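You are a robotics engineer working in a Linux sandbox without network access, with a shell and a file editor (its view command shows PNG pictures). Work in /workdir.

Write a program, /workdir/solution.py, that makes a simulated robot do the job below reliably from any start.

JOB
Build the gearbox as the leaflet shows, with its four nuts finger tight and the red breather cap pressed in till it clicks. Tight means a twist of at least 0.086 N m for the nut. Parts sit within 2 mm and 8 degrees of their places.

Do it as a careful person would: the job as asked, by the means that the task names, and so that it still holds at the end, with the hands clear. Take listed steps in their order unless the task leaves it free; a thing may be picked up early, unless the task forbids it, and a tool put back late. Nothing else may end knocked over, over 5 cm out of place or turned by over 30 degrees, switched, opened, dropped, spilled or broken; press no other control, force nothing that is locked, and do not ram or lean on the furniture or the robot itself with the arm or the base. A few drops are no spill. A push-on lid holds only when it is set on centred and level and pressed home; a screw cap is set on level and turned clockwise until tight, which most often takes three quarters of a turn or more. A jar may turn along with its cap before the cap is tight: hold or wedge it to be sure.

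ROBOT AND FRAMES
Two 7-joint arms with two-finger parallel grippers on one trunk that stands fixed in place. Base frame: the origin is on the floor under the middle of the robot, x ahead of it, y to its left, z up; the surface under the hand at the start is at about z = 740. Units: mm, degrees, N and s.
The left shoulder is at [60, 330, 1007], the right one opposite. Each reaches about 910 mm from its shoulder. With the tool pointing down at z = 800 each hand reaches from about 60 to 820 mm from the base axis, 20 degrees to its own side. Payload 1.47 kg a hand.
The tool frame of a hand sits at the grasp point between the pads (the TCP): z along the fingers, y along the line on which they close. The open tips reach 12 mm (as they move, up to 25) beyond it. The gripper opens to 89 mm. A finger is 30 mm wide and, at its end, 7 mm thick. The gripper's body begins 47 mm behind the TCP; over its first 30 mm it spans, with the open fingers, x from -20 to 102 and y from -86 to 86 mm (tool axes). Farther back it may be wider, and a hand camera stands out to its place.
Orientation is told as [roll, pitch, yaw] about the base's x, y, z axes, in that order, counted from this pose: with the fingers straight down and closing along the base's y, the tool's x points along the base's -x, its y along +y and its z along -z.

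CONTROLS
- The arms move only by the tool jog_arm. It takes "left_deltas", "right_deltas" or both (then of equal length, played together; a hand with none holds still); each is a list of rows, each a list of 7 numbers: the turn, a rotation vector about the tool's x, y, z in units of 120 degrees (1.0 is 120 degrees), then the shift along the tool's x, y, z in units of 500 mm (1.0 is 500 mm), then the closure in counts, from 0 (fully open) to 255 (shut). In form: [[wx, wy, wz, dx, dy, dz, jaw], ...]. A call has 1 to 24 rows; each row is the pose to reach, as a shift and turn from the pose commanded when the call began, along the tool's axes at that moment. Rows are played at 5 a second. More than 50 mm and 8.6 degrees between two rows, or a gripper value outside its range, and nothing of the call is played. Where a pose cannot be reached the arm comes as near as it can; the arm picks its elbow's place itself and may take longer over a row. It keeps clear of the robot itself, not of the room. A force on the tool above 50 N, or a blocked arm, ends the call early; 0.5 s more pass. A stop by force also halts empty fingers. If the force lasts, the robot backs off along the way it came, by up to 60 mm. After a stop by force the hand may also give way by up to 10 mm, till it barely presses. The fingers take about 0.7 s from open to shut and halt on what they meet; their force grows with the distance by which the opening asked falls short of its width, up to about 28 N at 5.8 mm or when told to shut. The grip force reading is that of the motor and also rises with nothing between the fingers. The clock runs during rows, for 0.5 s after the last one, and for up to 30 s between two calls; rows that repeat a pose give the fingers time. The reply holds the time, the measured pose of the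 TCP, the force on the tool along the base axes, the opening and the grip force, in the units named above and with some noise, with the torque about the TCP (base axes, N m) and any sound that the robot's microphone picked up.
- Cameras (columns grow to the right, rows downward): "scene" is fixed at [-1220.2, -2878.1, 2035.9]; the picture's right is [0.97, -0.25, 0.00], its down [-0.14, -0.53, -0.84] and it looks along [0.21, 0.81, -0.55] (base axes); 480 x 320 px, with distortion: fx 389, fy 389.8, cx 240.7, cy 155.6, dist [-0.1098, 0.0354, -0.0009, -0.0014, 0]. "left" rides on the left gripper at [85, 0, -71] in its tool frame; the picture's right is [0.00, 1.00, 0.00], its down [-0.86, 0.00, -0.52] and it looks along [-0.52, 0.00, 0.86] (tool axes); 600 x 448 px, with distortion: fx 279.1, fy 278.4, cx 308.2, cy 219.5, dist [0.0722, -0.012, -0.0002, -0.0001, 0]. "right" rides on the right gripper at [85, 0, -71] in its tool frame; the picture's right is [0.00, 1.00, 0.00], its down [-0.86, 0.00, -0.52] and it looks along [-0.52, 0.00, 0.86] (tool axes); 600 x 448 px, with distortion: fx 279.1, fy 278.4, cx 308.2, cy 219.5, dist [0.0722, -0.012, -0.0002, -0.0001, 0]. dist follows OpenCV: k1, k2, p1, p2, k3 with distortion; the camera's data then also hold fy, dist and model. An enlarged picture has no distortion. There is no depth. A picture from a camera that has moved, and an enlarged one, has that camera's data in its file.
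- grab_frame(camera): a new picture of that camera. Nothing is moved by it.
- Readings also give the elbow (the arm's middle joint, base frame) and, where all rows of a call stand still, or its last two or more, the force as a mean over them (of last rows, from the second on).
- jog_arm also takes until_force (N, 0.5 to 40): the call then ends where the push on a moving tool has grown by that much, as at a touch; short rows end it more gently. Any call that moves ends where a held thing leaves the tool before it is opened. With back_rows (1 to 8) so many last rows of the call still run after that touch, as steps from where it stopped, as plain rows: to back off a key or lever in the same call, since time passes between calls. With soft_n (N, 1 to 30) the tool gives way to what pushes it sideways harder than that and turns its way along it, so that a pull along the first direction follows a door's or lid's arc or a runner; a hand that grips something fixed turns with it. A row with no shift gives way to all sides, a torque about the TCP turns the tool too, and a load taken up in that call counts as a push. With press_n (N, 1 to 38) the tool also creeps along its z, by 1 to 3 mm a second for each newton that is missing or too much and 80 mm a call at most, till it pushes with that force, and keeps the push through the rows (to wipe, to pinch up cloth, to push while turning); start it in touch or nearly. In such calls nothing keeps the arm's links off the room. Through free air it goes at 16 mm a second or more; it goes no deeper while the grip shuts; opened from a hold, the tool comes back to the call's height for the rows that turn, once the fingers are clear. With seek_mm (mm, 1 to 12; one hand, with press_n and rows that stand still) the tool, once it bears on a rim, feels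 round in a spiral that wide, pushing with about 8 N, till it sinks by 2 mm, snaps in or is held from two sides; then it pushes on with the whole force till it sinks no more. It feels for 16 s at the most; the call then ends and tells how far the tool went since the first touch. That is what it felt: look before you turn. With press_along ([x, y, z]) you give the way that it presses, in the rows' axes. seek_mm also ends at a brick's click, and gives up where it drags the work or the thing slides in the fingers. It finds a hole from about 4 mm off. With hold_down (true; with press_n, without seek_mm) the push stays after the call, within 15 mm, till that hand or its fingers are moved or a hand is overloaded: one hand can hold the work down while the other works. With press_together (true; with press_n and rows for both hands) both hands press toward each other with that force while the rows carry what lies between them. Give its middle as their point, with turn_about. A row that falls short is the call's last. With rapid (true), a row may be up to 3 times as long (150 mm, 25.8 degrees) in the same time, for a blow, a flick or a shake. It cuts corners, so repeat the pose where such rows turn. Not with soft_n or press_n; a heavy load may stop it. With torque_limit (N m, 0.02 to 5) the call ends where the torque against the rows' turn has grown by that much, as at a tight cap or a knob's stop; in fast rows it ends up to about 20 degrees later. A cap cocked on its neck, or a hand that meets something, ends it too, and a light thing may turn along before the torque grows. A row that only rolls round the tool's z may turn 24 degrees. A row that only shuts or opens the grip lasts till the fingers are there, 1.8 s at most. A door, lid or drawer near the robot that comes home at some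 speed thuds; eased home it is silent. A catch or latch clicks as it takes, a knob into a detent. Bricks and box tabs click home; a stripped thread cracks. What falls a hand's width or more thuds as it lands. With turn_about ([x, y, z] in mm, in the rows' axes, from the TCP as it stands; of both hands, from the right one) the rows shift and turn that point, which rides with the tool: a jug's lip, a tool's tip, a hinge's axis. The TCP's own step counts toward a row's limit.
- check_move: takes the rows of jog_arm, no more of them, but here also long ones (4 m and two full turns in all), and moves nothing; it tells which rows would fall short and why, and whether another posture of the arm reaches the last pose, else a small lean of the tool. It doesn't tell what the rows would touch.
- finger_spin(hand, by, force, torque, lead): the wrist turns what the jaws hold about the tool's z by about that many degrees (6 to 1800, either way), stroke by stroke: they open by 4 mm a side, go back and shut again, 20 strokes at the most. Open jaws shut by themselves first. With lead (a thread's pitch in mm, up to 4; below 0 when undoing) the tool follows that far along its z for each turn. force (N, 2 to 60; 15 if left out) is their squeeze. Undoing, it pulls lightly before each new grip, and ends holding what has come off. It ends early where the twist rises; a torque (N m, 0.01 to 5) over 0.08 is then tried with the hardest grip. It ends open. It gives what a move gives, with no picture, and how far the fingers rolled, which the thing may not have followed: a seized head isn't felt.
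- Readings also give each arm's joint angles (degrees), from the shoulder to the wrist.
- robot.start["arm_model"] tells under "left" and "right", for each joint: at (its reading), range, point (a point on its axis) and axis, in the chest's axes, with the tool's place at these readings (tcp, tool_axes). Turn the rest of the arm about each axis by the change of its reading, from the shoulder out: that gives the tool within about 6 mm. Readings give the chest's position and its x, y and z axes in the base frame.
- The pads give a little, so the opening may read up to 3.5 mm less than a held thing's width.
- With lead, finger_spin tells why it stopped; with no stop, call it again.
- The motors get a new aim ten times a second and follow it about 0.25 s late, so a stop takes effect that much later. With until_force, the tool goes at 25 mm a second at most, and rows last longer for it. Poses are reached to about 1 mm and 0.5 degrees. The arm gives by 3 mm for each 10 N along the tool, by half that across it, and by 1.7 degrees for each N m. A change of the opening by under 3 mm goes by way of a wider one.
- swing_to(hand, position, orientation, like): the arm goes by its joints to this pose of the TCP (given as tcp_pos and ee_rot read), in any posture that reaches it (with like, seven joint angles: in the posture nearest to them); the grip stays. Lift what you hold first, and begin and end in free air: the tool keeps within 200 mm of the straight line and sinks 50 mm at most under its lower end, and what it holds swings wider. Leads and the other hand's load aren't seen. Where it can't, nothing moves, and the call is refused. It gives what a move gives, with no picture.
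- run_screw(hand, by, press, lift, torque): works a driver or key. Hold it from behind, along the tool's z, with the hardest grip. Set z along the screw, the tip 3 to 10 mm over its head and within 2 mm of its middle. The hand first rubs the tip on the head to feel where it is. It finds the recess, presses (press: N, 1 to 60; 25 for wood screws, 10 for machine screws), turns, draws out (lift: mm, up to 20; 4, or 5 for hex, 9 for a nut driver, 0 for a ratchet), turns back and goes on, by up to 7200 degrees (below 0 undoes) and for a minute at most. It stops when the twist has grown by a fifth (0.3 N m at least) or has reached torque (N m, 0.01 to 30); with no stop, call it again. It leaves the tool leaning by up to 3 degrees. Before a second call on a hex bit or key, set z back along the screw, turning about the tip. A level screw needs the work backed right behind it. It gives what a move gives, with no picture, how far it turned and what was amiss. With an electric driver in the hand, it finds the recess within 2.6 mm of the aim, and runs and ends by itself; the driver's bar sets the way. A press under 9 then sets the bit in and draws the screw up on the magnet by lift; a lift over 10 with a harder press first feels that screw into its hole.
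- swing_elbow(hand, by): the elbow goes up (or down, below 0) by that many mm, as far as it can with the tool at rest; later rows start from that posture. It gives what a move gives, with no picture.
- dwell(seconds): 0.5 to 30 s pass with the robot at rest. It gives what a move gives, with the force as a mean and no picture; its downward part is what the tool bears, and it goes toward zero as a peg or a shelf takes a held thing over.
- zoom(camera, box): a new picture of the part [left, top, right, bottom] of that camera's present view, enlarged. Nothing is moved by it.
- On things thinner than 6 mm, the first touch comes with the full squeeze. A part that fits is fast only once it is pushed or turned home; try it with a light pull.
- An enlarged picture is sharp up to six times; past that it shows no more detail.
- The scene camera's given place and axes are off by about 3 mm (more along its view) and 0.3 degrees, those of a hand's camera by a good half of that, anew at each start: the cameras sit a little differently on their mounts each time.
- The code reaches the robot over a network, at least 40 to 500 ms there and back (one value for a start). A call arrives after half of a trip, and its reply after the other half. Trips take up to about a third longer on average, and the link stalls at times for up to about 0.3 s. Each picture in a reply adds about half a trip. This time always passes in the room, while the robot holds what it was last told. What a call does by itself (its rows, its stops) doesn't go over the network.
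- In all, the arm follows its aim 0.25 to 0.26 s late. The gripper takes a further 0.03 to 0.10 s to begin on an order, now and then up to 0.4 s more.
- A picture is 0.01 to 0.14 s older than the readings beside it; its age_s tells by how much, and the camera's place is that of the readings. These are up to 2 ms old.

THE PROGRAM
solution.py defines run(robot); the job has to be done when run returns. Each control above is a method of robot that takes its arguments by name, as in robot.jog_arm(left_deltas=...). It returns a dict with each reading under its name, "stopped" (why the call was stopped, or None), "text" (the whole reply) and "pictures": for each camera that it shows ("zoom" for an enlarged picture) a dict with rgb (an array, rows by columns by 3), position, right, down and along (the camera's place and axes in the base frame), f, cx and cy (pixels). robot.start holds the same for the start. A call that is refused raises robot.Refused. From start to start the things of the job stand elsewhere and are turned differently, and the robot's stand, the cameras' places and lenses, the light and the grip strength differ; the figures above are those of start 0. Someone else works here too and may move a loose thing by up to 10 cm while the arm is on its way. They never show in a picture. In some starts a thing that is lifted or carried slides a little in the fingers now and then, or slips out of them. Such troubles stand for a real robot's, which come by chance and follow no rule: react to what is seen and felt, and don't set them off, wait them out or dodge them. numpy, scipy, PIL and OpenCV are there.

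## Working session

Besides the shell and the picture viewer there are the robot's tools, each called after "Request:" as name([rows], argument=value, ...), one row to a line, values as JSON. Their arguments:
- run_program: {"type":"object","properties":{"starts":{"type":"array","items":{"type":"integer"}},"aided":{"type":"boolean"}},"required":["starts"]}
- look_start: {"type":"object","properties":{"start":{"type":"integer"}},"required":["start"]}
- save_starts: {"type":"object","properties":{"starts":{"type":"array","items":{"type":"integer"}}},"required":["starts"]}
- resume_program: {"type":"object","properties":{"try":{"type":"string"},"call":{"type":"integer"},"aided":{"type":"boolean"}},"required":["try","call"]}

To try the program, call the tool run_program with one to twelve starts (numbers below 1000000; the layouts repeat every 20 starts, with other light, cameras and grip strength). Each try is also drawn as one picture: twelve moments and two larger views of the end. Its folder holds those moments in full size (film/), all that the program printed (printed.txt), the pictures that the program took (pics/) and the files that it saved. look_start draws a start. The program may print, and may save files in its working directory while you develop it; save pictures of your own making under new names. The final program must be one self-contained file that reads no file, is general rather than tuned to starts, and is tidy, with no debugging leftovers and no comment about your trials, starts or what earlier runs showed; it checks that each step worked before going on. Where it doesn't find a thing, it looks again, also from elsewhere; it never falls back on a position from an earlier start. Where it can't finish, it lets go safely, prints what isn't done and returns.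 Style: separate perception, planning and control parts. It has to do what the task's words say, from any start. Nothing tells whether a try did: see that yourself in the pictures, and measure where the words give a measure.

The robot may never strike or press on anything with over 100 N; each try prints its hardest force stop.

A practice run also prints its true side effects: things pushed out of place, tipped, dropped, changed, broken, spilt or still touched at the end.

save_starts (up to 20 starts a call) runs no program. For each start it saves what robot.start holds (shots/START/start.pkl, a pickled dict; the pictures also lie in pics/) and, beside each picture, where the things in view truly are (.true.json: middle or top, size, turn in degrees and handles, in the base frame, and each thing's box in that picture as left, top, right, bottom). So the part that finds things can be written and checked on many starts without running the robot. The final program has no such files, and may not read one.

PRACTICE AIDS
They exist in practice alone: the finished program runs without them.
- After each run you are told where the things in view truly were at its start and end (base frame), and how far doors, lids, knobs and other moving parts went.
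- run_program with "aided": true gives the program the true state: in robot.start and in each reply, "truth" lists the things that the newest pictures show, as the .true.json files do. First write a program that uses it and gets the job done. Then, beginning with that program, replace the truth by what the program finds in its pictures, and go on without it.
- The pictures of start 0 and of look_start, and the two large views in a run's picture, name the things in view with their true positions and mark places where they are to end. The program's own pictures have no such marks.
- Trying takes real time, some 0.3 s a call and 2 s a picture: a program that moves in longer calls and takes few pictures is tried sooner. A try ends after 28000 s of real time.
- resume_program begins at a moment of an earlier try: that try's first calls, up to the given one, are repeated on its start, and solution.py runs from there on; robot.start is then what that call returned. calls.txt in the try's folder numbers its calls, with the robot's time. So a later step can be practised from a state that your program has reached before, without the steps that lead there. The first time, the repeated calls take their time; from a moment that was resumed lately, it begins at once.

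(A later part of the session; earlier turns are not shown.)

Request:
run_program(starts=[54,55,56,58,59,48,40,44,57,42,50,52], aided=true)

```text
start 54: the program crashed; ended at 159 s after 90 calls; force stops 0; side effects: none; picture: runs/017_start54/film.png
truly, at the start (base frame, mm): ball bearing middle [481.0, -436.0, 744.0], turned -139.0 degrees; ball bearing middle [657.0, -371.0, 744.0], turned -68.0 degrees; ball bearing middle [357.0, -230.0, 744.0], turned -20.0 degrees; ball bearing middle [557.0, -444.0, 744.0], turned 168.0 degrees; ball bearing middle [629.0, -286.0, 744.0], turned -42.0 degrees; ball bearing middle [354.0, -487.0, 744.0], turned 61.0 degrees; pinion shaft middle [397.0, -7.0, 782.0], turned 19.0 degrees; short shaft middle [362.0, 71.0, 779.0], turned -90.0 degrees; long shaft middle [363.0, 236.0, 787.0], turned -90.0 degrees; large gear middle [473.0, -279.0, 750.0], turned -19.0 degrees; small gear middle [438.0, -369.0, 750.0], turned 141.0 degrees; large gear middle [746.0, -457.0, 750.0], turned -79.0 degrees; gearbox cover middle [535.0, 256.0, 763.0], turned -88.0 degrees; nut middle [406.0, -275.0, 746.0], turned -147.0 degrees; nut middle [601.0, -490.0, 746.0], turned 93.0 degrees; nut middle [660.0, -151.0, 746.0], turned 142.0 degrees
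truly, at the end (base frame, mm): ball bearing middle [481.0, -436.0, 744.0], turned -139.0 degrees; ball bearing middle [345.0, -224.0, 744.0], turned -16.0 degrees; ball bearing middle [557.0, -444.0, 744.0], turned 168.0 degrees; pinion shaft middle [397.0, -7.0, 782.0], turned 19.0 degrees; short shaft middle [362.0, 71.0, 779.0], turned -90.0 degrees; long shaft middle [363.0, 236.0, 787.0], turned -90.0 degrees; large gear middle [473.0, -279.0, 750.0], turned -19.0 degrees; small gear middle [438.0, -369.0, 750.0], turned 141.0 degrees; gearbox cover middle [535.0, 256.0, 763.0], turned -88.0 degrees; nut middle [406.0, -275.0, 746.0], turned -147.0 degrees; nut middle [601.0, -490.0, 746.0], turned 93.0 degrees; breather cap middle [603.0, 105.0, 751.0], turned 82.0 degrees; gear case middle [500.0, -100.0, 778.0], turned -90.0 degrees; shaft block middle [363.0, 153.0, 746.0], turned -90.0 degrees
lower input bearing: the ball bearing slipped out of the fingers
Traceback (most recent call last):
  File "solution.py", line 2290, in persist
    self.fit(slot)
    ~~~~~~~~^^^^^^
  File "solution.py", line 2267, in fit
    arm = self.fetch(slot)
  File "solution.py", line 2155, in fetch
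    self.pick_up(arm, thing, plan)
    ~~~~~~~~~~~~^^^^^^^^^^^^^^^^^^
  File "solution.py", line 2427, in pick_up
    try: Job.pick_up(self, arm, thing, plan)
         ~~~~~~~~~~~^^^^^^^^^^^^^^^^^^^^^^^^
  File "solution.py", line 2181, in pick_up
    arm.rise()
    ~~~~~~~~^^
  File "solution.py", line 1719, in rise
    self.go([top], pace=20.0)
    ~~~~~~~^^^^^^^^^^^^^^^^^^
  File "solution.py", line 1694, in go
    played = self.play(chunk)
  File "solution.py", line 1676, in play
    raise Setback(f"the {name} slipped out of the fingers")
<run_path>.Setback: the ball bearing slipped out of the fingers

During handling of the above exception, another exception occurred:

Traceback (most recent call last):
  File "solution.py", line 2438, in run
    if not job.persist(slot): print('FAILED', slot.name); break
           ~~~~~~~~~~~^^^^^^
  File "solution.py", line 2298, in persist
    save_state(self)  #dbg
    ~~~~~~~~~~^^^^^^
  File "solution.py", line 2372, in save_state
    pickle.dump(dict(bench_state(job.bench), surveys=job.surveys,
    ~~~~~~~~~~~^^^^^^^^^^^^^^^^^^^^^^^^^^^^^^^^^^^^^^^^^^^^^^^^^^
_pickle.PicklingError: Can't pickle <class '<run_path>.Arm'>: import of module '<run_path>' failed

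start 55: the program crashed; ended at 228 s after 102 calls; force stops 0; side effects: none; picture: runs/017_start55/film.png
truly, at the start (base frame, mm): ball bearing middle [588.0, -499.0, 744.0], turned -75.0 degrees; ball bearing middle [449.0, -41.0, 744.0], turned -54.0 degrees; ball bearing middle [422.0, -242.0, 744.0], turned 107.0 degrees; ball bearing middle [602.0, -253.0, 744.0], turned -39.0 degrees; ball bearing middle [453.0, -104.0, 744.0], turned -20.0 degrees; ball bearing middle [496.0, -411.0, 744.0], turned -137.0 degrees; pinion shaft middle [485.0, 82.0, 782.0], turned -117.0 degrees; short shaft middle [508.0, 160.0, 779.0], turned -90.0 degrees; long shaft middle [507.0, 325.0, 787.0], turned -90.0 degrees; large gear middle [752.0, -14.0, 750.0], turned -113.0 degrees; small gear middle [682.0, -284.0, 750.0], turned 46.0 degrees; large gear middle [626.0, -383.0, 750.0], turned 160.0 degrees; gearbox cover middle [678.0, 280.0, 763.0], turned 95.0 degrees; nut middle [541.0, -192.0, 746.0], turned -163.0 degrees; nut middle [724.0, -180.0, 746.0], turned -143.0 degrees; nut middle [685.0, -225.0, 746.0], turned 116.0 degrees
truly, at the end (base frame, mm): ball bearing middle [600.0, -2.0, 751.0], turned -64.0 degrees; ball bearing middle [422.0, -242.0, 744.0], turned 107.0 degrees; ball bearing middle [602.0, -253.0, 744.0], turned -39.0 degrees; ball bearing middle [453.0, -104.0, 744.0], turned -20.0 degrees; pinion shaft middle [485.0, 82.0, 782.0], turned -117.0 degrees; short shaft middle [508.0, 160.0, 779.0], turned -90.0 degrees; long shaft middle [507.0, 325.0, 787.0], turned -90.0 degrees; large gear middle [752.0, -14.0, 750.0], turned -113.0 degrees; large gear middle [626.0, -383.0, 750.0], turned 160.0 degrees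; gearbox cover middle [678.0, 280.0, 763.0], turned 95.0 degrees; nut middle [724.0, -180.0, 746.0], turned -143.0 degrees; nut middle [689.0, -129.0, 746.0], turned -111.0 degrees; breather cap middle [675.0, 97.0, 751.0], turned -90.0 degrees; gear case middle [600.0, -50.0, 778.0], turned -90.0 degrees; shaft block middle [507.0, 242.0, 746.0], turned -90.0 degrees; leaflet middle [938.0, -123.0, 873.0], turned -82.0 degrees
Traceback (most recent call last):
  File "solution.py", line 2438, in run
    if not job.persist(slot): print('FAILED', slot.name); break
           ~~~~~~~~~~~^^^^^^
  File "solution.py", line 2289, in persist
    save_state(self)  #dbg
    ~~~~~~~~~~^^^^^^
  File "solution.py", line 2372, in save_state
    pickle.dump(dict(bench_state(job.bench), surveys=job.surveys,
    ~~~~~~~~~~~^^^^^^^^^^^^^^^^^^^^^^^^^^^^^^^^^^^^^^^^^^^^^^^^^^
_pickle.PicklingError: Can't pickle <class '<run_path>.Arm'>: import of module '<run_path>' failed

start 56: the program crashed; ended at 181 s after 100 calls; force stops 0; side effects: none; picture: runs/017_start56/film.png
truly, at the start (base frame, mm): ball bearing middle [343.0, -500.0, 744.0], turned 10.0 degrees; ball bearing middle [499.0, -496.0, 744.0], turned 16.0 degrees; ball bearing middle [372.0, -423.0, 744.0], turned -174.0 degrees; ball bearing middle [348.0, -558.0, 744.0], turned -110.0 degrees; ball bearing middle [406.0, -267.0, 744.0], turned 60.0 degrees; ball bearing middle [724.0, -479.0, 744.0], turned 138.0 degrees; pinion shaft middle [271.0, 106.0, 782.0], turned 130.0 degrees; short shaft middle [335.0, 89.0, 779.0], turned -92.0 degrees; long shaft middle [342.0, 254.0, 787.0], turned -92.0 degrees; large gear middle [520.0, -267.0, 750.0], turned -45.0 degrees; small gear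 middle [359.0, -336.0, 750.0], turned 23.0 degrees; large gear middle [506.0, -405.0, 750.0], turned -1.0 degrees; gearbox cover middle [495.0, 231.0, 763.0], turned -19.0 degrees; nut middle [334.0, -124.0, 746.0], turned 7.0 degrees; nut middle [343.0, -80.0, 746.0], turned 108.0 degrees; nut middle [562.0, -471.0, 746.0], turned 72.0 degrees
truly, at the end (base frame, mm): ball bearing middle [499.0, -496.0, 744.0], turned 16.0 degrees; ball bearing middle [450.0, -52.0, 751.0], turned 123.0 degrees; pinion shaft middle [271.0, 106.0, 782.0], turned 130.0 degrees; short shaft middle [335.0, 89.0, 779.0], turned -92.0 degrees; long shaft middle [342.0, 254.0, 787.0], turned -92.0 degrees; large gear middle [506.0, -405.0, 750.0], turned -1.0 degrees; gearbox cover middle [495.0, 231.0, 763.0], turned -19.0 degrees; nut middle [334.0, -124.0, 746.0], turned 7.0 degrees; nut middle [343.0, -80.0, 746.0], turned 108.0 degrees; nut middle [270.0, -366.0, 746.0], turned 96.0 degrees; breather cap middle [542.0, -11.0, 751.0], turned 95.0 degrees; gear case middle [450.0, -100.0, 778.0], turned -90.0 degrees; shaft block middle [339.0, 171.0, 746.0], turned -92.0 degrees; leaflet middle [769.0, -150.0, 873.0], turned -109.0 degrees
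Traceback (most recent call last):
  File "solution.py", line 2438, in run
    if not job.persist(slot): print('FAILED', slot.name); break
           ~~~~~~~~~~~^^^^^^
  File "solution.py", line 2289, in persist
    save_state(self)  #dbg
    ~~~~~~~~~~^^^^^^
  File "solution.py", line 2372, in save_state
    pickle.dump(dict(bench_state(job.bench), surveys=job.surveys,
    ~~~~~~~~~~~^^^^^^^^^^^^^^^^^^^^^^^^^^^^^^^^^^^^^^^^^^^^^^^^^^
_pickle.PicklingError: Can't pickle <class '<run_path>.Arm'>: import of module '<run_path>' failed

start 58: the program crashed; ended at 219 s after 105 calls; force stops 0; side effects: none; picture: runs/017_start58/film.png
truly, at the start (base frame, mm): ball bearing middle [639.0, 112.0, 744.0], turned 175.0 degrees; ball bearing middle [445.0, -110.0, 744.0], turned -173.0 degrees; ball bearing middle [321.0, -189.0, 744.0], turned -19.0 degrees; ball bearing middle [395.0, -282.0, 744.0], turned -170.0 degrees; ball bearing middle [390.0, 139.0, 744.0], turned 136.0 degrees; ball bearing middle [456.0, -38.0, 744.0], turned 88.0 degrees; pinion shaft middle [463.0, 420.0, 782.0], turned -49.0 degrees; short shaft middle [361.0, 270.0, 779.0], turned -94.0 degrees; long shaft middle [371.0, 435.0, 787.0], turned -94.0 degrees; large gear middle [399.0, 28.0, 750.0], turned 94.0 degrees; small gear middle [580.0, -86.0, 750.0], turned -21.0 degrees; large gear middle [560.0, -295.0, 750.0], turned 81.0 degrees; gearbox cover middle [584.0, 345.0, 763.0], turned -1.0 degrees; nut middle [519.0, -42.0, 746.0], turned 76.0 degrees; nut middle [626.0, -226.0, 746.0], turned -76.0 degrees; nut middle [487.0, -225.0, 746.0], turned 18.0 degrees
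truly, at the end (base frame, mm): ball bearing middle [639.0, 112.0, 744.0], turned 175.0 degrees; ball bearing middle [500.0, 148.0, 751.0], turned 80.0 degrees; pinion shaft middle [463.0, 420.0, 782.0], turned -49.0 degrees; short shaft middle [361.0, 270.0, 779.0], turned -94.0 degrees; long shaft middle [371.0, 435.0, 787.0], turned -94.0 degrees; large gear middle [399.0, 28.0, 750.0], turned 94.0 degrees; large gear middle [560.0, -295.0, 750.0], turned 81.0 degrees; gearbox cover middle [584.0, 345.0, 763.0], turned -1.0 degrees; breather cap middle [483.0, 261.0, 751.0], turned -1.0 degrees; gear case middle [500.0, 100.0, 778.0], turned -90.0 degrees; shaft block middle [366.0, 352.0, 746.0], turned -94.0 degrees; leaflet middle [831.0, 100.0, 873.0], turned -99.0 degrees
Traceback (most recent call last):
  File "solution.py", line 2438, in run
    if not job.persist(slot): print('FAILED', slot.name); break
           ~~~~~~~~~~~^^^^^^
  File "solution.py", line 2289, in persist
    save_state(self)  #dbg
    ~~~~~~~~~~^^^^^^
  File "solution.py", line 2372, in save_state
    pickle.dump(dict(bench_state(job.bench), surveys=job.surveys,
    ~~~~~~~~~~~^^^^^^^^^^^^^^^^^^^^^^^^^^^^^^^^^^^^^^^^^^^^^^^^^^
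_pickle.PicklingError: Can't pickle <class '<run_path>.Arm'>: import of module '<run_path>' failed

start 59: the program crashed; ended at 187 s after 102 calls; force stops 0; side effects: none; picture: runs/017_start59/film.png
truly, at the start (base frame, mm): ball bearing middle [553.0, -265.0, 744.0], turned -157.0 degrees; ball bearing middle [332.0, -163.0, 744.0], turned -36.0 degrees; ball bearing middle [294.0, -80.0, 744.0], turned -63.0 degrees; ball bearing middle [594.0, -397.0, 744.0], turned 67.0 degrees; ball bearing middle [411.0, 43.0, 744.0], turned 52.0 degrees; ball bearing middle [306.0, -305.0, 744.0], turned 18.0 degrees; pinion shaft middle [399.0, 105.0, 782.0], turned -46.0 degrees; short shaft middle [323.0, 63.0, 779.0], turned -87.0 degrees; long shaft middle [313.0, 228.0, 787.0], turned -87.0 degrees; large gear middle [558.0, -136.0, 750.0], turned -9.0 degrees; small gear middle [465.0, -356.0, 750.0], turned -61.0 degrees; large gear middle [447.0, -451.0, 750.0], turned 11.0 degrees; gearbox cover middle [509.0, 111.0, 763.0], turned 90.0 degrees; nut middle [524.0, -392.0, 746.0], turned 47.0 degrees; nut middle [401.0, -268.0, 746.0], turned 55.0 degrees; nut middle [274.0, -419.0, 746.0], turned 86.0 degrees
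truly, at the end (base frame, mm): ball bearing middle [553.0, -265.0, 744.0], turned -157.0 degrees; ball bearing middle [332.0, -163.0, 744.0], turned -36.0 degrees; ball bearing middle [294.0, -80.0, 744.0], turned -63.0 degrees; ball bearing middle [450.0, -52.0, 751.0], turned 3.0 degrees; ball bearing middle [306.0, -305.0, 744.0], turned 18.0 degrees; pinion shaft middle [399.0, 105.0, 782.0], turned -46.0 degrees; short shaft middle [323.0, 63.0, 779.0], turned -87.0 degrees; long shaft middle [313.0, 228.0, 787.0], turned -87.0 degrees; large gear middle [558.0, -136.0, 750.0], turned -9.0 degrees; small gear middle [465.0, -356.0, 750.0], turned -61.0 degrees; large gear middle [447.0, -451.0, 750.0], turned 11.0 degrees; gearbox cover middle [509.0, 111.0, 763.0], turned 90.0 degrees; breather cap middle [386.0, 268.0, 751.0], turned 62.0 degrees; gear case middle [450.0, -100.0, 778.0], turned -90.0 degrees; leaflet middle [717.0, -65.0, 873.0], turned -89.0 degrees; shaft block middle [318.0, 146.0, 746.0], turned -87.0 degrees
Traceback (most recent call last):
  File "solution.py", line 2438, in run
    if not job.persist(slot): print('FAILED', slot.name); break
           ~~~~~~~~~~~^^^^^^
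  File "solution.py", line 2289, in persist
    save_state(self)  #dbg
    ~~~~~~~~~~^^^^^^
  File "solution.py", line 2372, in save_state
    pickle.dump(dict(bench_state(job.bench), surveys=job.surveys,
    ~~~~~~~~~~~^^^^^^^^^^^^^^^^^^^^^^^^^^^^^^^^^^^^^^^^^^^^^^^^^^
_pickle.PicklingError: Can't pickle <class '<run_path>.Arm'>: import of module '<run_path>' failed

start 48: the program crashed; ended at 184 s after 102 calls; force stops 0; side effects: none; picture: runs/017_start48/film.png
truly, at the start (base frame, mm): ball bearing middle [485.0, -238.0, 744.0], turned -58.0 degrees; ball bearing middle [314.0, -24.0, 744.0], turned 129.0 degrees; ball bearing middle [399.0, -74.0, 744.0], turned -89.0 degrees; ball bearing middle [613.0, -501.0, 744.0], turned -78.0 degrees; ball bearing middle [664.0, -397.0, 744.0], turned 90.0 degrees; ball bearing middle [650.0, -293.0, 744.0], turned -30.0 degrees; pinion shaft middle [302.0, 275.0, 782.0], turned -3.0 degrees; short shaft middle [372.0, 99.0, 779.0], turned -93.0 degrees; long shaft middle [381.0, 264.0, 787.0], turned -93.0 degrees; large gear middle [360.0, -316.0, 750.0], turned 172.0 degrees; small gear middle [629.0, -82.0, 750.0], turned -82.0 degrees; large gear middle [423.0, -422.0, 750.0], turned 86.0 degrees; gearbox cover middle [530.0, 229.0, 763.0], turned 114.0 degrees; nut middle [591.0, -159.0, 746.0], turned -6.0 degrees; nut middle [587.0, 113.0, 746.0], turned 72.0 degrees; nut middle [524.0, -285.0, 746.0], turned -81.0 degrees
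truly, at the end (base frame, mm): ball bearing middle [485.0, -238.0, 744.0], turned -58.0 degrees; ball bearing middle [314.0, -24.0, 744.0], turned 129.0 degrees; ball bearing middle [500.0, -2.0, 751.0], turned -30.0 degrees; pinion shaft middle [302.0, 275.0, 782.0], turned -3.0 degrees; short shaft middle [372.0, 99.0, 779.0], turned -93.0 degrees; long shaft middle [381.0, 264.0, 787.0], turned -93.0 degrees; large gear middle [360.0, -316.0, 750.0], turned 172.0 degrees; small gear middle [629.0, -82.0, 750.0], turned -82.0 degrees; large gear middle [423.0, -422.0, 750.0], turned 86.0 degrees; gearbox cover middle [530.0, 229.0, 763.0], turned 114.0 degrees; nut middle [591.0, -159.0, 746.0], turned -6.0 degrees; nut middle [587.0, 113.0, 746.0], turned 72.0 degrees; nut middle [524.0, -285.0, 746.0], turned -81.0 degrees; nut middle [601.0, -214.0, 746.0], turned 131.0 degrees; breather cap middle [582.0, -31.0, 751.0], turned -176.0 degrees; gear case middle [500.0, -50.0, 778.0], turned -90.0 degrees
Traceback (most recent call last):
  File "solution.py", line 2438, in run
    if not job.persist(slot): print('FAILED', slot.name); break
           ~~~~~~~~~~~^^^^^^
  File "solution.py", line 2289, in persist
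    save_state(self)  #dbg
    ~~~~~~~~~~^^^^^^
  File "solution.py", line 2372, in save_state
    pickle.dump(dict(bench_state(job.bench), surveys=job.surveys,
    ~~~~~~~~~~~^^^^^^^^^^^^^^^^^^^^^^^^^^^^^^^^^^^^^^^^^^^^^^^^^^
_pickle.PicklingError: Can't pickle <class '<run_path>.Arm'>: import of module '<run_path>' failed

start 40: the program crashed; ended at 171 s after 89 calls; force stops 0; side effects: none; picture: runs/017_start40/film.png
truly, at the start (base frame, mm): ball bearing middle [647.0, -216.0, 744.0], turned 9.0 degrees; ball bearing middle [632.0, -80.0, 744.0], turned -167.0 degrees; ball bearing middle [459.0, -100.0, 744.0], turned -138.0 degrees; ball bearing middle [570.0, -125.0, 744.0], turned -53.0 degrees; ball bearing middle [588.0, -420.0, 744.0], turned -32.0 degrees; ball bearing middle [481.0, -191.0, 744.0], turned -95.0 degrees; pinion shaft middle [361.0, 238.0, 782.0], turned 67.0 degrees; short shaft middle [433.0, 145.0, 779.0], turned -94.0 degrees; long shaft middle [446.0, 310.0, 787.0], turned -94.0 degrees; large gear middle [785.0, -308.0, 750.0], turned 35.0 degrees; small gear middle [690.0, -6.0, 750.0], turned 174.0 degrees; large gear middle [531.0, -333.0, 750.0], turned 146.0 degrees; gearbox cover middle [657.0, 401.0, 763.0], turned -110.0 degrees; nut middle [429.0, 73.0, 746.0], turned -173.0 degrees; nut middle [640.0, 9.0, 746.0], turned 50.0 degrees; nut middle [444.0, -243.0, 746.0], turned -89.0 degrees
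truly, at the end (base frame, mm): ball bearing middle [647.0, -216.0, 744.0], turned 9.0 degrees; ball bearing middle [647.0, -80.0, 744.0], turned -169.0 degrees; ball bearing middle [459.0, -100.0, 744.0], turned -138.0 degrees; ball bearing middle [570.0, -125.0, 744.0], turned -53.0 degrees; ball bearing middle [588.0, -420.0, 744.0], turned -32.0 degrees; ball bearing middle [481.0, -191.0, 744.0], turned -95.0 degrees; pinion shaft middle [361.0, 238.0, 782.0], turned 67.0 degrees; short shaft middle [433.0, 145.0, 779.0], turned -94.0 degrees; long shaft middle [446.0, 310.0, 787.0], turned -94.0 degrees; large gear middle [785.0, -308.0, 750.0], turned 35.0 degrees; small gear middle [690.0, -6.0, 750.0], turned 174.0 degrees; large gear middle [531.0, -333.0, 750.0], turned 146.0 degrees; gearbox cover middle [657.0, 401.0, 763.0], turned -110.0 degrees; nut middle [640.0, 9.0, 746.0], turned 50.0 degrees; nut middle [379.0, -331.0, 746.0], turned -11.0 degrees; nut middle [444.0, -243.0, 746.0], turned -89.0 degrees
lower input bearing: let fall
Traceback (most recent call last):
  File "solution.py", line 2290, in persist
    self.fit(slot)
    ~~~~~~~~^^^^^^
  File "solution.py", line 2267, in fit
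    arm = self.fetch(slot)
  File "solution.py", line 2155, in fetch
    self.pick_up(arm, thing, plan)
    ~~~~~~~~~~~~^^^^^^^^^^^^^^^^^^
  File "solution.py", line 2427, in pick_up
    try: Job.pick_up(self, arm, thing, plan)
         ~~~~~~~~~~~^^^^^^^^^^^^^^^^^^^^^^^^
  File "solution.py", line 2181, in pick_up
    arm.rise()
    ~~~~~~~~^^
  File "solution.py", line 2426, in <lambda>
    if self.doom == 'rise': arm.rise = lambda: self.drop_during(arm, rise, .1)
                                               ~~~~~~~~~~~~~~~~^^^^^^^^^^^^^^^
  File "solution.py", line 2419, in drop_during
    try: return action()
                ~~~~~~^^
  File "solution.py", line 1719, in rise
    self.go([top], pace=20.0)
    ~~~~~~~^^^^^^^^^^^^^^^^^^
  File "solution.py", line 1694, in go
    played = self.play(chunk)
  File "solution.py", line 2417, in loose
    raise Setback('let fall')
<run_path>.Setback: let fall

During handling of the above exception, another exception occurred:

Traceback (most recent call last):
  File "solution.py", line 2438, in run
    if not job.persist(slot): print('FAILED', slot.name); break
           ~~~~~~~~~~~^^^^^^
  File "solution.py", line 2298, in persist
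    save_state(self)  #dbg
    ~~~~~~~~~~^^^^^^
  File "solution.py", line 2372, in save_state
    pickle.dump(dict(bench_state(job.bench), surveys=job.surveys,
    ~~~~~~~~~~~^^^^^^^^^^^^^^^^^^^^^^^^^^^^^^^^^^^^^^^^^^^^^^^^^^
_pickle.PicklingError: Can't pickle <class '<run_path>.Arm'>: import of module '<run_path>' failed

start 44: the program crashed; ended at 218 s after 104 calls; force stops 0; side effects: none; picture: runs/017_start44/film.png
truly, at the start (base frame, mm): ball bearing middle [346.0, -49.0, 744.0], turned -104.0 degrees; ball bearing middle [372.0, 106.0, 744.0], turned -108.0 degrees; ball bearing middle [478.0, -141.0, 744.0], turned -78.0 degrees; ball bearing middle [398.0, -67.0, 744.0], turned -15.0 degrees; ball bearing middle [413.0, -138.0, 744.0], turned -125.0 degrees; ball bearing middle [704.0, -268.0, 744.0], turned 84.0 degrees; pinion shaft middle [596.0, 171.0, 782.0], turned 166.0 degrees; short shaft middle [324.0, 237.0, 779.0], turned -92.0 degrees; long shaft middle [330.0, 402.0, 787.0], turned -92.0 degrees; large gear middle [382.0, -241.0, 750.0], turned 7.0 degrees; small gear middle [300.0, 5.0, 750.0], turned 28.0 degrees; large gear middle [518.0, -352.0, 750.0], turned 126.0 degrees; gearbox cover middle [580.0, 314.0, 763.0], turned -174.0 degrees; nut middle [652.0, -360.0, 746.0], turned -166.0 degrees; nut middle [657.0, -319.0, 746.0], turned 25.0 degrees; nut middle [466.0, -247.0, 746.0], turned -160.0 degrees
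truly, at the end (base frame, mm): ball bearing middle [500.0, 98.0, 751.0], turned -106.0 degrees; pinion shaft middle [596.0, 171.0, 782.0], turned 166.0 degrees; short shaft middle [324.0, 237.0, 779.0], turned -92.0 degrees; long shaft middle [330.0, 402.0, 787.0], turned -92.0 degrees; large gear middle [518.0, -352.0, 750.0], turned 126.0 degrees; gearbox cover middle [580.0, 314.0, 763.0], turned -174.0 degrees; nut middle [652.0, -360.0, 746.0], turned -166.0 degrees; nut middle [657.0, -319.0, 746.0], turned 25.0 degrees; breather cap middle [403.0, 203.0, 751.0], turned 75.0 degrees; gear case middle [500.0, 50.0, 778.0], turned -90.0 degrees; leaflet middle [750.0, 7.0, 873.0], turned -94.0 degrees; shaft block middle [327.0, 320.0, 746.0], turned -92.0 degrees
Traceback (most recent call last):
  File "solution.py", line 2438, in run
    if not job.persist(slot): print('FAILED', slot.name); break
           ~~~~~~~~~~~^^^^^^
  File "solution.py", line 2289, in persist
    save_state(self)  #dbg
    ~~~~~~~~~~^^^^^^
  File "solution.py", line 2372, in save_state
    pickle.dump(dict(bench_state(job.bench), surveys=job.surveys,
    ~~~~~~~~~~~^^^^^^^^^^^^^^^^^^^^^^^^^^^^^^^^^^^^^^^^^^^^^^^^^^
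_pickle.PicklingError: Can't pickle <class '<run_path>.Arm'>: import of module '<run_path>' failed

start 57: the program crashed; ended at 186 s after 103 calls; force stops 0; side effects: none; picture: runs/017_start57/film.png
truly, at the start (base frame, mm): ball bearing middle [633.0, -152.0, 744.0], turned 80.0 degrees; ball bearing middle [586.0, -266.0, 744.0], turned 171.0 degrees; ball bearing middle [833.0, -180.0, 744.0], turned 171.0 degrees; ball bearing middle [439.0, -190.0, 744.0], turned 74.0 degrees; ball bearing middle [483.0, 120.0, 744.0], turned -126.0 degrees; ball bearing middle [454.0, 50.0, 744.0], turned 78.0 degrees; pinion shaft middle [507.0, 178.0, 782.0], turned -104.0 degrees; short shaft middle [458.0, 317.0, 779.0], turned -122.0 degrees; long shaft middle [547.0, 456.0, 787.0], turned -122.0 degrees; large gear middle [794.0, -265.0, 750.0], turned 26.0 degrees; small gear middle [577.0, -114.0, 750.0], turned 34.0 degrees; large gear middle [697.0, -283.0, 750.0], turned 49.0 degrees; gearbox cover middle [658.0, 441.0, 763.0], turned -83.0 degrees; nut middle [522.0, -95.0, 746.0], turned 164.0 degrees; nut middle [529.0, -134.0, 746.0], turned -19.0 degrees; nut middle [488.0, -206.0, 746.0], turned 122.0 degrees
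truly, at the end (base frame, mm): ball bearing middle [600.0, 148.0, 751.0], turned -141.0 degrees; pinion shaft middle [507.0, 178.0, 782.0], turned -104.0 degrees; short shaft middle [458.0, 317.0, 779.0], turned -122.0 degrees; long shaft middle [547.0, 456.0, 787.0], turned -122.0 degrees; large gear middle [794.0, -265.0, 750.0], turned 26.0 degrees; gearbox cover middle [658.0, 441.0, 763.0], turned -83.0 degrees; breather cap middle [416.0, 134.0, 751.0], turned 150.0 degrees; gear case middle [600.0, 100.0, 778.0], turned -90.0 degrees; leaflet middle [881.0, 145.0, 873.0], turned -103.0 degrees; shaft block middle [502.0, 387.0, 746.0], turned -122.0 degrees
Traceback (most recent call last):
  File "solution.py", line 2438, in run
    if not job.persist(slot): print('FAILED', slot.name); break
           ~~~~~~~~~~~^^^^^^
  File "solution.py", line 2289, in persist
    save_state(self)  #dbg
    ~~~~~~~~~~^^^^^^
  File "solution.py", line 2372, in save_state
    pickle.dump(dict(bench_state(job.bench), surveys=job.surveys,
    ~~~~~~~~~~~^^^^^^^^^^^^^^^^^^^^^^^^^^^^^^^^^^^^^^^^^^^^^^^^^^
_pickle.PicklingError: Can't pickle <class '<run_path>.Arm'>: import of module '<run_path>' failed

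start 42: the program crashed; ended at 180 s after 101 calls; force stops 0; side effects: none; picture: runs/017_start42/film.png
truly, at the start (base frame, mm): ball bearing middle [444.0, -163.0, 744.0], turned 49.0 degrees; ball bearing middle [614.0, -159.0, 744.0], turned -123.0 degrees; ball bearing middle [440.0, -89.0, 744.0], turned -134.0 degrees; ball bearing middle [692.0, -124.0, 744.0], turned 175.0 degrees; ball bearing middle [680.0, -406.0, 744.0], turned 53.0 degrees; ball bearing middle [640.0, -79.0, 744.0], turned 87.0 degrees; pinion shaft middle [434.0, 145.0, 782.0], turned -179.0 degrees; short shaft middle [414.0, 207.0, 779.0], turned -80.0 degrees; long shaft middle [385.0, 370.0, 787.0], turned -80.0 degrees; large gear middle [415.0, 22.0, 750.0], turned -58.0 degrees; small gear middle [606.0, -324.0, 750.0], turned 125.0 degrees; large gear middle [425.0, -330.0, 750.0], turned -45.0 degrees; gearbox cover middle [604.0, 250.0, 763.0], turned 155.0 degrees; nut middle [630.0, -246.0, 746.0], turned 60.0 degrees; nut middle [684.0, -353.0, 746.0], turned 139.0 degrees; nut middle [521.0, -365.0, 746.0], turned 99.0 degrees
truly, at the end (base frame, mm): ball bearing middle [444.0, -163.0, 744.0], turned 49.0 degrees; ball bearing middle [440.0, -89.0, 744.0], turned -134.0 degrees; ball bearing middle [692.0, -124.0, 744.0], turned 175.0 degrees; ball bearing middle [550.0, 48.0, 751.0], turned 168.0 degrees; pinion shaft middle [434.0, 145.0, 782.0], turned -179.0 degrees; short shaft middle [414.0, 207.0, 779.0], turned -80.0 degrees; long shaft middle [385.0, 370.0, 787.0], turned -80.0 degrees; large gear middle [415.0, 22.0, 750.0], turned -58.0 degrees; small gear middle [606.0, -324.0, 750.0], turned 125.0 degrees; gearbox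 cover middle [604.0, 250.0, 763.0], turned 155.0 degrees; nut middle [521.0, -365.0, 746.0], turned 99.0 degrees; breather cap middle [535.0, -160.0, 751.0], turned -145.0 degrees; gear case middle [550.0, 0.0, 778.0], turned -90.0 degrees; shaft block middle [400.0, 288.0, 746.0], turned -80.0 degrees; leaflet middle [874.0, -94.0, 873.0], turned -99.0 degrees
Traceback (most recent call last):
  File "solution.py", line 2438, in run
    if not job.persist(slot): print('FAILED', slot.name); break
           ~~~~~~~~~~~^^^^^^
  File "solution.py", line 2289, in persist
    save_state(self)  #dbg
    ~~~~~~~~~~^^^^^^
  File "solution.py", line 2372, in save_state
    pickle.dump(dict(bench_state(job.bench), surveys=job.surveys,
    ~~~~~~~~~~~^^^^^^^^^^^^^^^^^^^^^^^^^^^^^^^^^^^^^^^^^^^^^^^^^^
_pickle.PicklingError: Can't pickle <class '<run_path>.Arm'>: import of module '<run_path>' failed

start 50: the program crashed; ended at 191 s after 100 calls; force stops 0; side effects: none; picture: runs/017_start50/film.png
truly, at the start (base frame, mm): ball bearing middle [548.0, -225.0, 744.0], turned -84.0 degrees; ball bearing middle [333.0, -93.0, 744.0], turned 11.0 degrees; ball bearing middle [354.0, -180.0, 744.0], turned -9.0 degrees; ball bearing middle [331.0, -263.0, 744.0], turned 167.0 degrees; ball bearing middle [461.0, -282.0, 744.0], turned -4.0 degrees; pinion shaft middle [370.0, 403.0, 782.0], turned -180.0 degrees; short shaft middle [311.0, 259.0, 779.0], turned -83.0 degrees; long shaft middle [290.0, 422.0, 787.0], turned -83.0 degrees; large gear middle [432.0, -135.0, 750.0], turned 44.0 degrees; small gear middle [342.0, -319.0, 750.0], turned -137.0 degrees; large gear middle [608.0, -358.0, 750.0], turned 47.0 degrees; gearbox cover middle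 [458.0, 248.0, 763.0], turned 45.0 degrees; nut middle [487.0, -47.0, 746.0], turned -152.0 degrees; leaflet middle [704.0, 119.0, 873.0], turned -92.0 degrees; gear case middle [400.0, 50.0, 778.0], turned -90.0 degrees; shaft block middle [301.0, 341.0, 746.0], turned -83.0 degrees
truly, at the end (base frame, mm): ball bearing middle [400.0, 98.0, 751.0], turned 149.0 degrees; ball bearing middle [333.0, -93.0, 744.0], turned 11.0 degrees; ball bearing middle [354.0, -180.0, 744.0], turned -9.0 degrees; ball bearing middle [461.0, -282.0, 744.0], turned -4.0 degrees; pinion shaft middle [370.0, 403.0, 782.0], turned -180.0 degrees; short shaft middle [311.0, 259.0, 779.0], turned -83.0 degrees; long shaft middle [290.0, 422.0, 787.0], turned -83.0 degrees; large gear middle [432.0, -135.0, 750.0], turned 44.0 degrees; small gear middle [342.0, -319.0, 750.0], turned -137.0 degrees; gearbox cover middle [458.0, 248.0, 763.0], turned 45.0 degrees; nut middle [240.0, 27.0, 746.0], turned -62.0 degrees; nut middle [208.0, -128.0, 746.0], turned 80.0 degrees; nut middle [487.0, -47.0, 746.0], turned -152.0 degrees; breather cap middle [250.0, 175.0, 751.0], turned 56.0 degrees; gear case middle [400.0, 50.0, 778.0], turned -90.0 degrees; shaft block middle [301.0, 341.0, 746.0], turned -83.0 degrees
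Traceback (most recent call last):
  File "solution.py", line 2438, in run
    if not job.persist(slot): print('FAILED', slot.name); break
           ~~~~~~~~~~~^^^^^^
  File "solution.py", line 2289, in persist
    save_state(self)  #dbg
    ~~~~~~~~~~^^^^^^
  File "solution.py", line 2372, in save_state
    pickle.dump(dict(bench_state(job.bench), surveys=job.surveys,
    ~~~~~~~~~~~^^^^^^^^^^^^^^^^^^^^^^^^^^^^^^^^^^^^^^^^^^^^^^^^^^
_pickle.PicklingError: Can't pickle <class '<run_path>.Arm'>: import of module '<run_path>' failed

start 52: the program crashed; ended at 192 s after 103 calls; force stops 0; side effects: none; picture: runs/017_start52/film.png
truly, at the start (base frame, mm): ball bearing middle [416.0, -58.0, 744.0], turned 112.0 degrees; ball bearing middle [384.0, -440.0, 744.0], turned -106.0 degrees; ball bearing middle [661.0, -148.0, 744.0], turned 164.0 degrees; ball bearing middle [493.0, -483.0, 744.0], turned -28.0 degrees; ball bearing middle [438.0, 53.0, 744.0], turned -160.0 degrees; ball bearing middle [611.0, -412.0, 744.0], turned 80.0 degrees; pinion shaft middle [598.0, 378.0, 782.0], turned -156.0 degrees; short shaft middle [470.0, 113.0, 779.0], turned -92.0 degrees; long shaft middle [476.0, 278.0, 787.0], turned -92.0 degrees; large gear middle [400.0, -130.0, 750.0], turned -94.0 degrees; small gear middle [413.0, -243.0, 750.0], turned 101.0 degrees; large gear middle [532.0, -334.0, 750.0], turned 110.0 degrees; gearbox cover middle [608.0, 204.0, 763.0], turned 80.0 degrees; nut middle [659.0, 69.0, 746.0], turned 79.0 degrees; nut middle [613.0, -228.0, 746.0], turned 36.0 degrees; nut middle [671.0, -210.0, 746.0], turned 130.0 degrees
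truly, at the end (base frame, mm): ball bearing middle [384.0, -440.0, 744.0], turned -106.0 degrees; ball bearing middle [493.0, -483.0, 744.0], turned -28.0 degrees; ball bearing middle [550.0, -2.0, 751.0], turned -161.0 degrees; ball bearing middle [611.0, -412.0, 744.0], turned 80.0 degrees; pinion shaft middle [598.0, 378.0, 782.0], turned -156.0 degrees; short shaft middle [470.0, 113.0, 779.0], turned -92.0 degrees; long shaft middle [476.0, 278.0, 787.0], turned -92.0 degrees; large gear middle [400.0, -130.0, 750.0], turned -94.0 degrees; large gear middle [532.0, -334.0, 750.0], turned 110.0 degrees; gearbox cover middle [608.0, 204.0, 763.0], turned 80.0 degrees; nut middle [486.0, -401.0, 746.0], turned 102.0 degrees; breather cap middle [703.0, 305.0, 751.0], turned 58.0 degrees; gear case middle [550.0, -50.0, 778.0], turned -90.0 degrees; shaft block middle [473.0, 196.0, 746.0], turned -92.0 degrees; leaflet middle [877.0, -18.0, 873.0], turned -93.0 degrees
Traceback (most recent call last):
  File "solution.py", line 2438, in run
    if not job.persist(slot): print('FAILED', slot.name); break
           ~~~~~~~~~~~^^^^^^
  File "solution.py", line 2289, in persist
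    save_state(self)  #dbg
    ~~~~~~~~~~^^^^^^
  File "solution.py", line 2372, in save_state
    pickle.dump(dict(bench_state(job.bench), surveys=job.surveys,
    ~~~~~~~~~~~^^^^^^^^^^^^^^^^^^^^^^^^^^^^^^^^^^^^^^^^^^^^^^^^^^
_pickle.PicklingError: Can't pickle <class '<run_path>.Arm'>: import of module '<run_path>' failed
```

```bash
cd /workdir && ls && wc -l src/*.py && cat dev/debug_head.py && cat dev/t_slip.py && cat dev/build.py
```

```text
dev
pics
runs
shots
solution.py
src
start0
view
   117 src/a_geometry.py
   302 src/b_parts.py
   702 src/c_perception.py
   461 src/d_planning.py
   270 src/e_control.py
   472 src/f_job.py
  2324 total
import pickle, time as _time
np.set_printoptions(suppress=True, precision=2, linewidth=220)
_LOG = open('log.txt', 'w')
DEBUG_BLOBS = None
_CALLS = [0, 0.0]
_T0 = _time.time()
def note(*a):
    print(f'[{_CALLS[0]} {_CALLS[1]:.0f}s w{_time.time() - _T0:.0f} c{_time.process_time():.0f}]', *[round(float(x), 2) if isinstance(x, (float, np.floating)) else x for x in a], file=_LOG, flush=True)
def snap(view, kind, placed, tag, blockers=()):
    im = view.rgb.copy()
    im[view.clear == 0] //= 2
    for u, v in view.project(apply(placed, visible_edges(kind, placed, view.eye, blockers)[:, :3])):
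        if 0 <= u < im.shape[1] - 1 and 0 <= v < im.shape[0] - 1: im[int(v):int(v) + 2, int(u):int(u) + 2] = (0, 255, 0)
    cv2.imwrite(f's{_CALLS[0]:03d}_{tag}_{kind.name.replace(" ", "")}.jpg', im[..., ::-1])
    with open('snaps.pkl', 'ab') as f:
        pickle.dump((_CALLS[0], tag, kind.name, placed, view.camera, view.tool), f)
class Logged:
    def __init__(self, robot):
        self._robot = robot; self.start = robot.start; self.Refused = robot.Refused
        self._file = open('replies.txt', 'w')
    def __getattr__(self, name):
        def call(**k):
            _CALLS[0] += 1
            r = getattr(self._robot, name)(**k)
            _CALLS[1] = r.get('clock', _CALLS[1])
            side = k.get('hand') or k.get('camera') or ('left' if 'left_deltas' in k else 'right')
            other = 'left' if side == 'right' else 'right'
            text = ' | '.join(l for l in r['text'].splitlines() if not l.startswith((other + '_', 'chest')))
            print(_CALLS[0], name, {a: (len(b), round(b[-1][-1])) if a.endswith('deltas') else b for a, b in k.items()}, text.replace(side + '_', ''), file=self._file, flush=True)
            return r
        return call

_KINDS = {k.name: k for k in list(globals().values()) if isinstance(k, Kind)}
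_T = lambda t: (t.kind.name, t.placed)
def bench_state(b):
    return dict(case=b.case.placed, origin=b.origin, furniture=[_T(t) for t in b.furniture.values()], loose=[_T(t) for t in b.loose],
        fitted={s.name: _T(t) for s, t in b.fitted.items()}, mishaps=b.mishaps)
def keep(tag, views, kind, centre, placed, fit, bench):
    note(tag, kind.name, centre, *([Thing(kind, placed).middle, lean(placed)] if placed is not None else []), 'fit', fit)
    pickle.dump(dict(views=[{k: x for k, x in vars(v).items() if k != 'blurred'} for v in views], kind=kind.name, centre=centre, placed=placed, fit=fit, bench=bench_state(bench)),
                open(f'{tag}_{_CALLS[0]}_{kind.name.replace(" ", "")}.pkl', 'wb'))
    if placed is not None:
        for k, v in enumerate(views): snap(v, kind, placed, f'{tag}{k}', bench.solids())
def save_state(job):
    if any(a.held for a in job.arms.values()): return
    pickle.dump(dict(bench_state(job.bench), surveys=job.surveys,
        arms={s: {k: v for k, v in vars(a).items() if k not in ('robot', 'lens', 'held', 'reading', 'grip')} | dict(reading={k: v for k, v in a.reading.items() if k != 'pictures'}) for s, a in job.arms.items()}),
        open(f'state_{_CALLS[0]}.pkl', 'wb'))
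def load_bench(d, slots):
    T = lambda t: Thing(_KINDS[t[0]], t[1])
    b = Bench(Thing(CASE, d['case']), slots); b.origin = d['origin']
    b.furniture = {_KINDS[t[0]]: T(t) for t in d['furniture']}; b.loose = [T(t) for t in d['loose']]
    b.fitted = {s: T(d['fitted'][s.name]) for s in slots if s.name in d['fitted']}; b.mishaps = d.get('mishaps', [])
    return b
def resumed(robot, state, call):
    d = pickle.loads(state)
    robot = Logged(robot); _CALLS[0] = call
    robot.start = dict(d['arms']['left']['reading'], pictures={s: robot.grab_frame(camera=s)['pictures'][s] for s in SIDE_SIGN})
    job = Job(robot); job.bench = load_bench(d, job.slots); job.surveys = d.get('surveys', 1)
    for s, a in job.arms.items(): vars(a).update(d['arms'][s])
    return job
CHANCE = {'pinion shaft': .6, 'short shaft': .5, 'long shaft': .5, 'large gear': .3, 'small gear': .3, 'cover': .4, 'nut': .8, 'breather cap': 1, 'ball bearing': .12}
LIMIT = 6000
class Truthful(Logged):
    seen = set()
    def __getattr__(self, name):
        inner = Logged.__getattr__(self, name)
        def call(**k):
            if _time.time() - _T0 > LIMIT + 900: raise TimeoutError
            r = inner(**k)
            if name in ('zoom', 'grab_frame') and JOB.bench and not any(a.held for a in JOB.arms.values()):
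                for t in r.get('truth') or []:
                    key = (t['name'], *np.round(np.array(t['centre']) / 6), round(t.get('tilt', 0) / 10))
                    if key not in self.seen:
                        self.seen.add(key)
                        if JOB.bench.mishaps: note('TRUTH', t['name'], t['centre'], 'tilt', t.get('tilt'))
            return r
        return call
class Clumsy(Job):
    doom = None
    def drop_during(self, arm, action, low):
        play, rng, self.doom = arm.play, self.rng, None
        def loose(poses, openings=None, **o):
            arm.play = play
            k = int(rng.uniform(low, .8) * len(poses)); w = arm.grip.width + 8
            arm.held = None
            play(poses, [0] * k + [w] * (len(poses) - k), **o)
            note('DROP at row', k, 'of', len(poses), poses[k])
            raise Setback('let fall')
        arm.play = loose
        try: return action()
        finally: arm.play = play
    def carry(self, arm, goals, stroke=0.0):
        act = lambda: Job.carry(self, arm, goals, stroke)
        return self.drop_during(arm, act, 0) if self.doom == 'carry' else act()
    def pick_up(self, arm, thing, plan):
        rise = arm.rise
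        if self.doom == 'rise': arm.rise = lambda: self.drop_during(arm, rise, .1)
        try: Job.pick_up(self, arm, thing, plan)
        finally: arm.rise = rise
def run(robot):
    global JOB, ATTEMPTS
    ATTEMPTS = 5
    JOB = job = Clumsy(Truthful(robot))
    job.rng = np.random.default_rng(int(robot.start['pictures']['left']['rgb'].astype(int).sum()))
    try:
        for slot in job.slots[:13] + [job.slots[-1], job.slots[13]]:
            if _time.time() - _T0 > LIMIT: print('time is up before', slot.name); break
            job.doom = job.rng.choice(['rise', 'carry', 'carry']) if job.rng.random() < CHANCE[slot.kind.name] else None
            if not job.persist(slot): print('FAILED', slot.name); break
        job.withdraw()
    except TimeoutError: print('time is up')
import sys,glob
# build.py [final] [tail.py]
final='final' in sys.argv
src=''.join(open(f).read() for f in sorted(glob.glob('/workdir/src/*.py')))
if final: src=''.join(l for l in src.splitlines(True) if not l.rstrip().endswith('#dbg'))
else: src+='\n\n'+open('/workdir/dev/debug_head.py').read()
for a in sys.argv[1:]:
    if a.endswith('.py'): src+='\n\n'+open(a).read()
compile(src,'solution.py','exec')
open('/workdir/solution.py','w').write(src)
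print(len(src.splitlines()),'lines')
```

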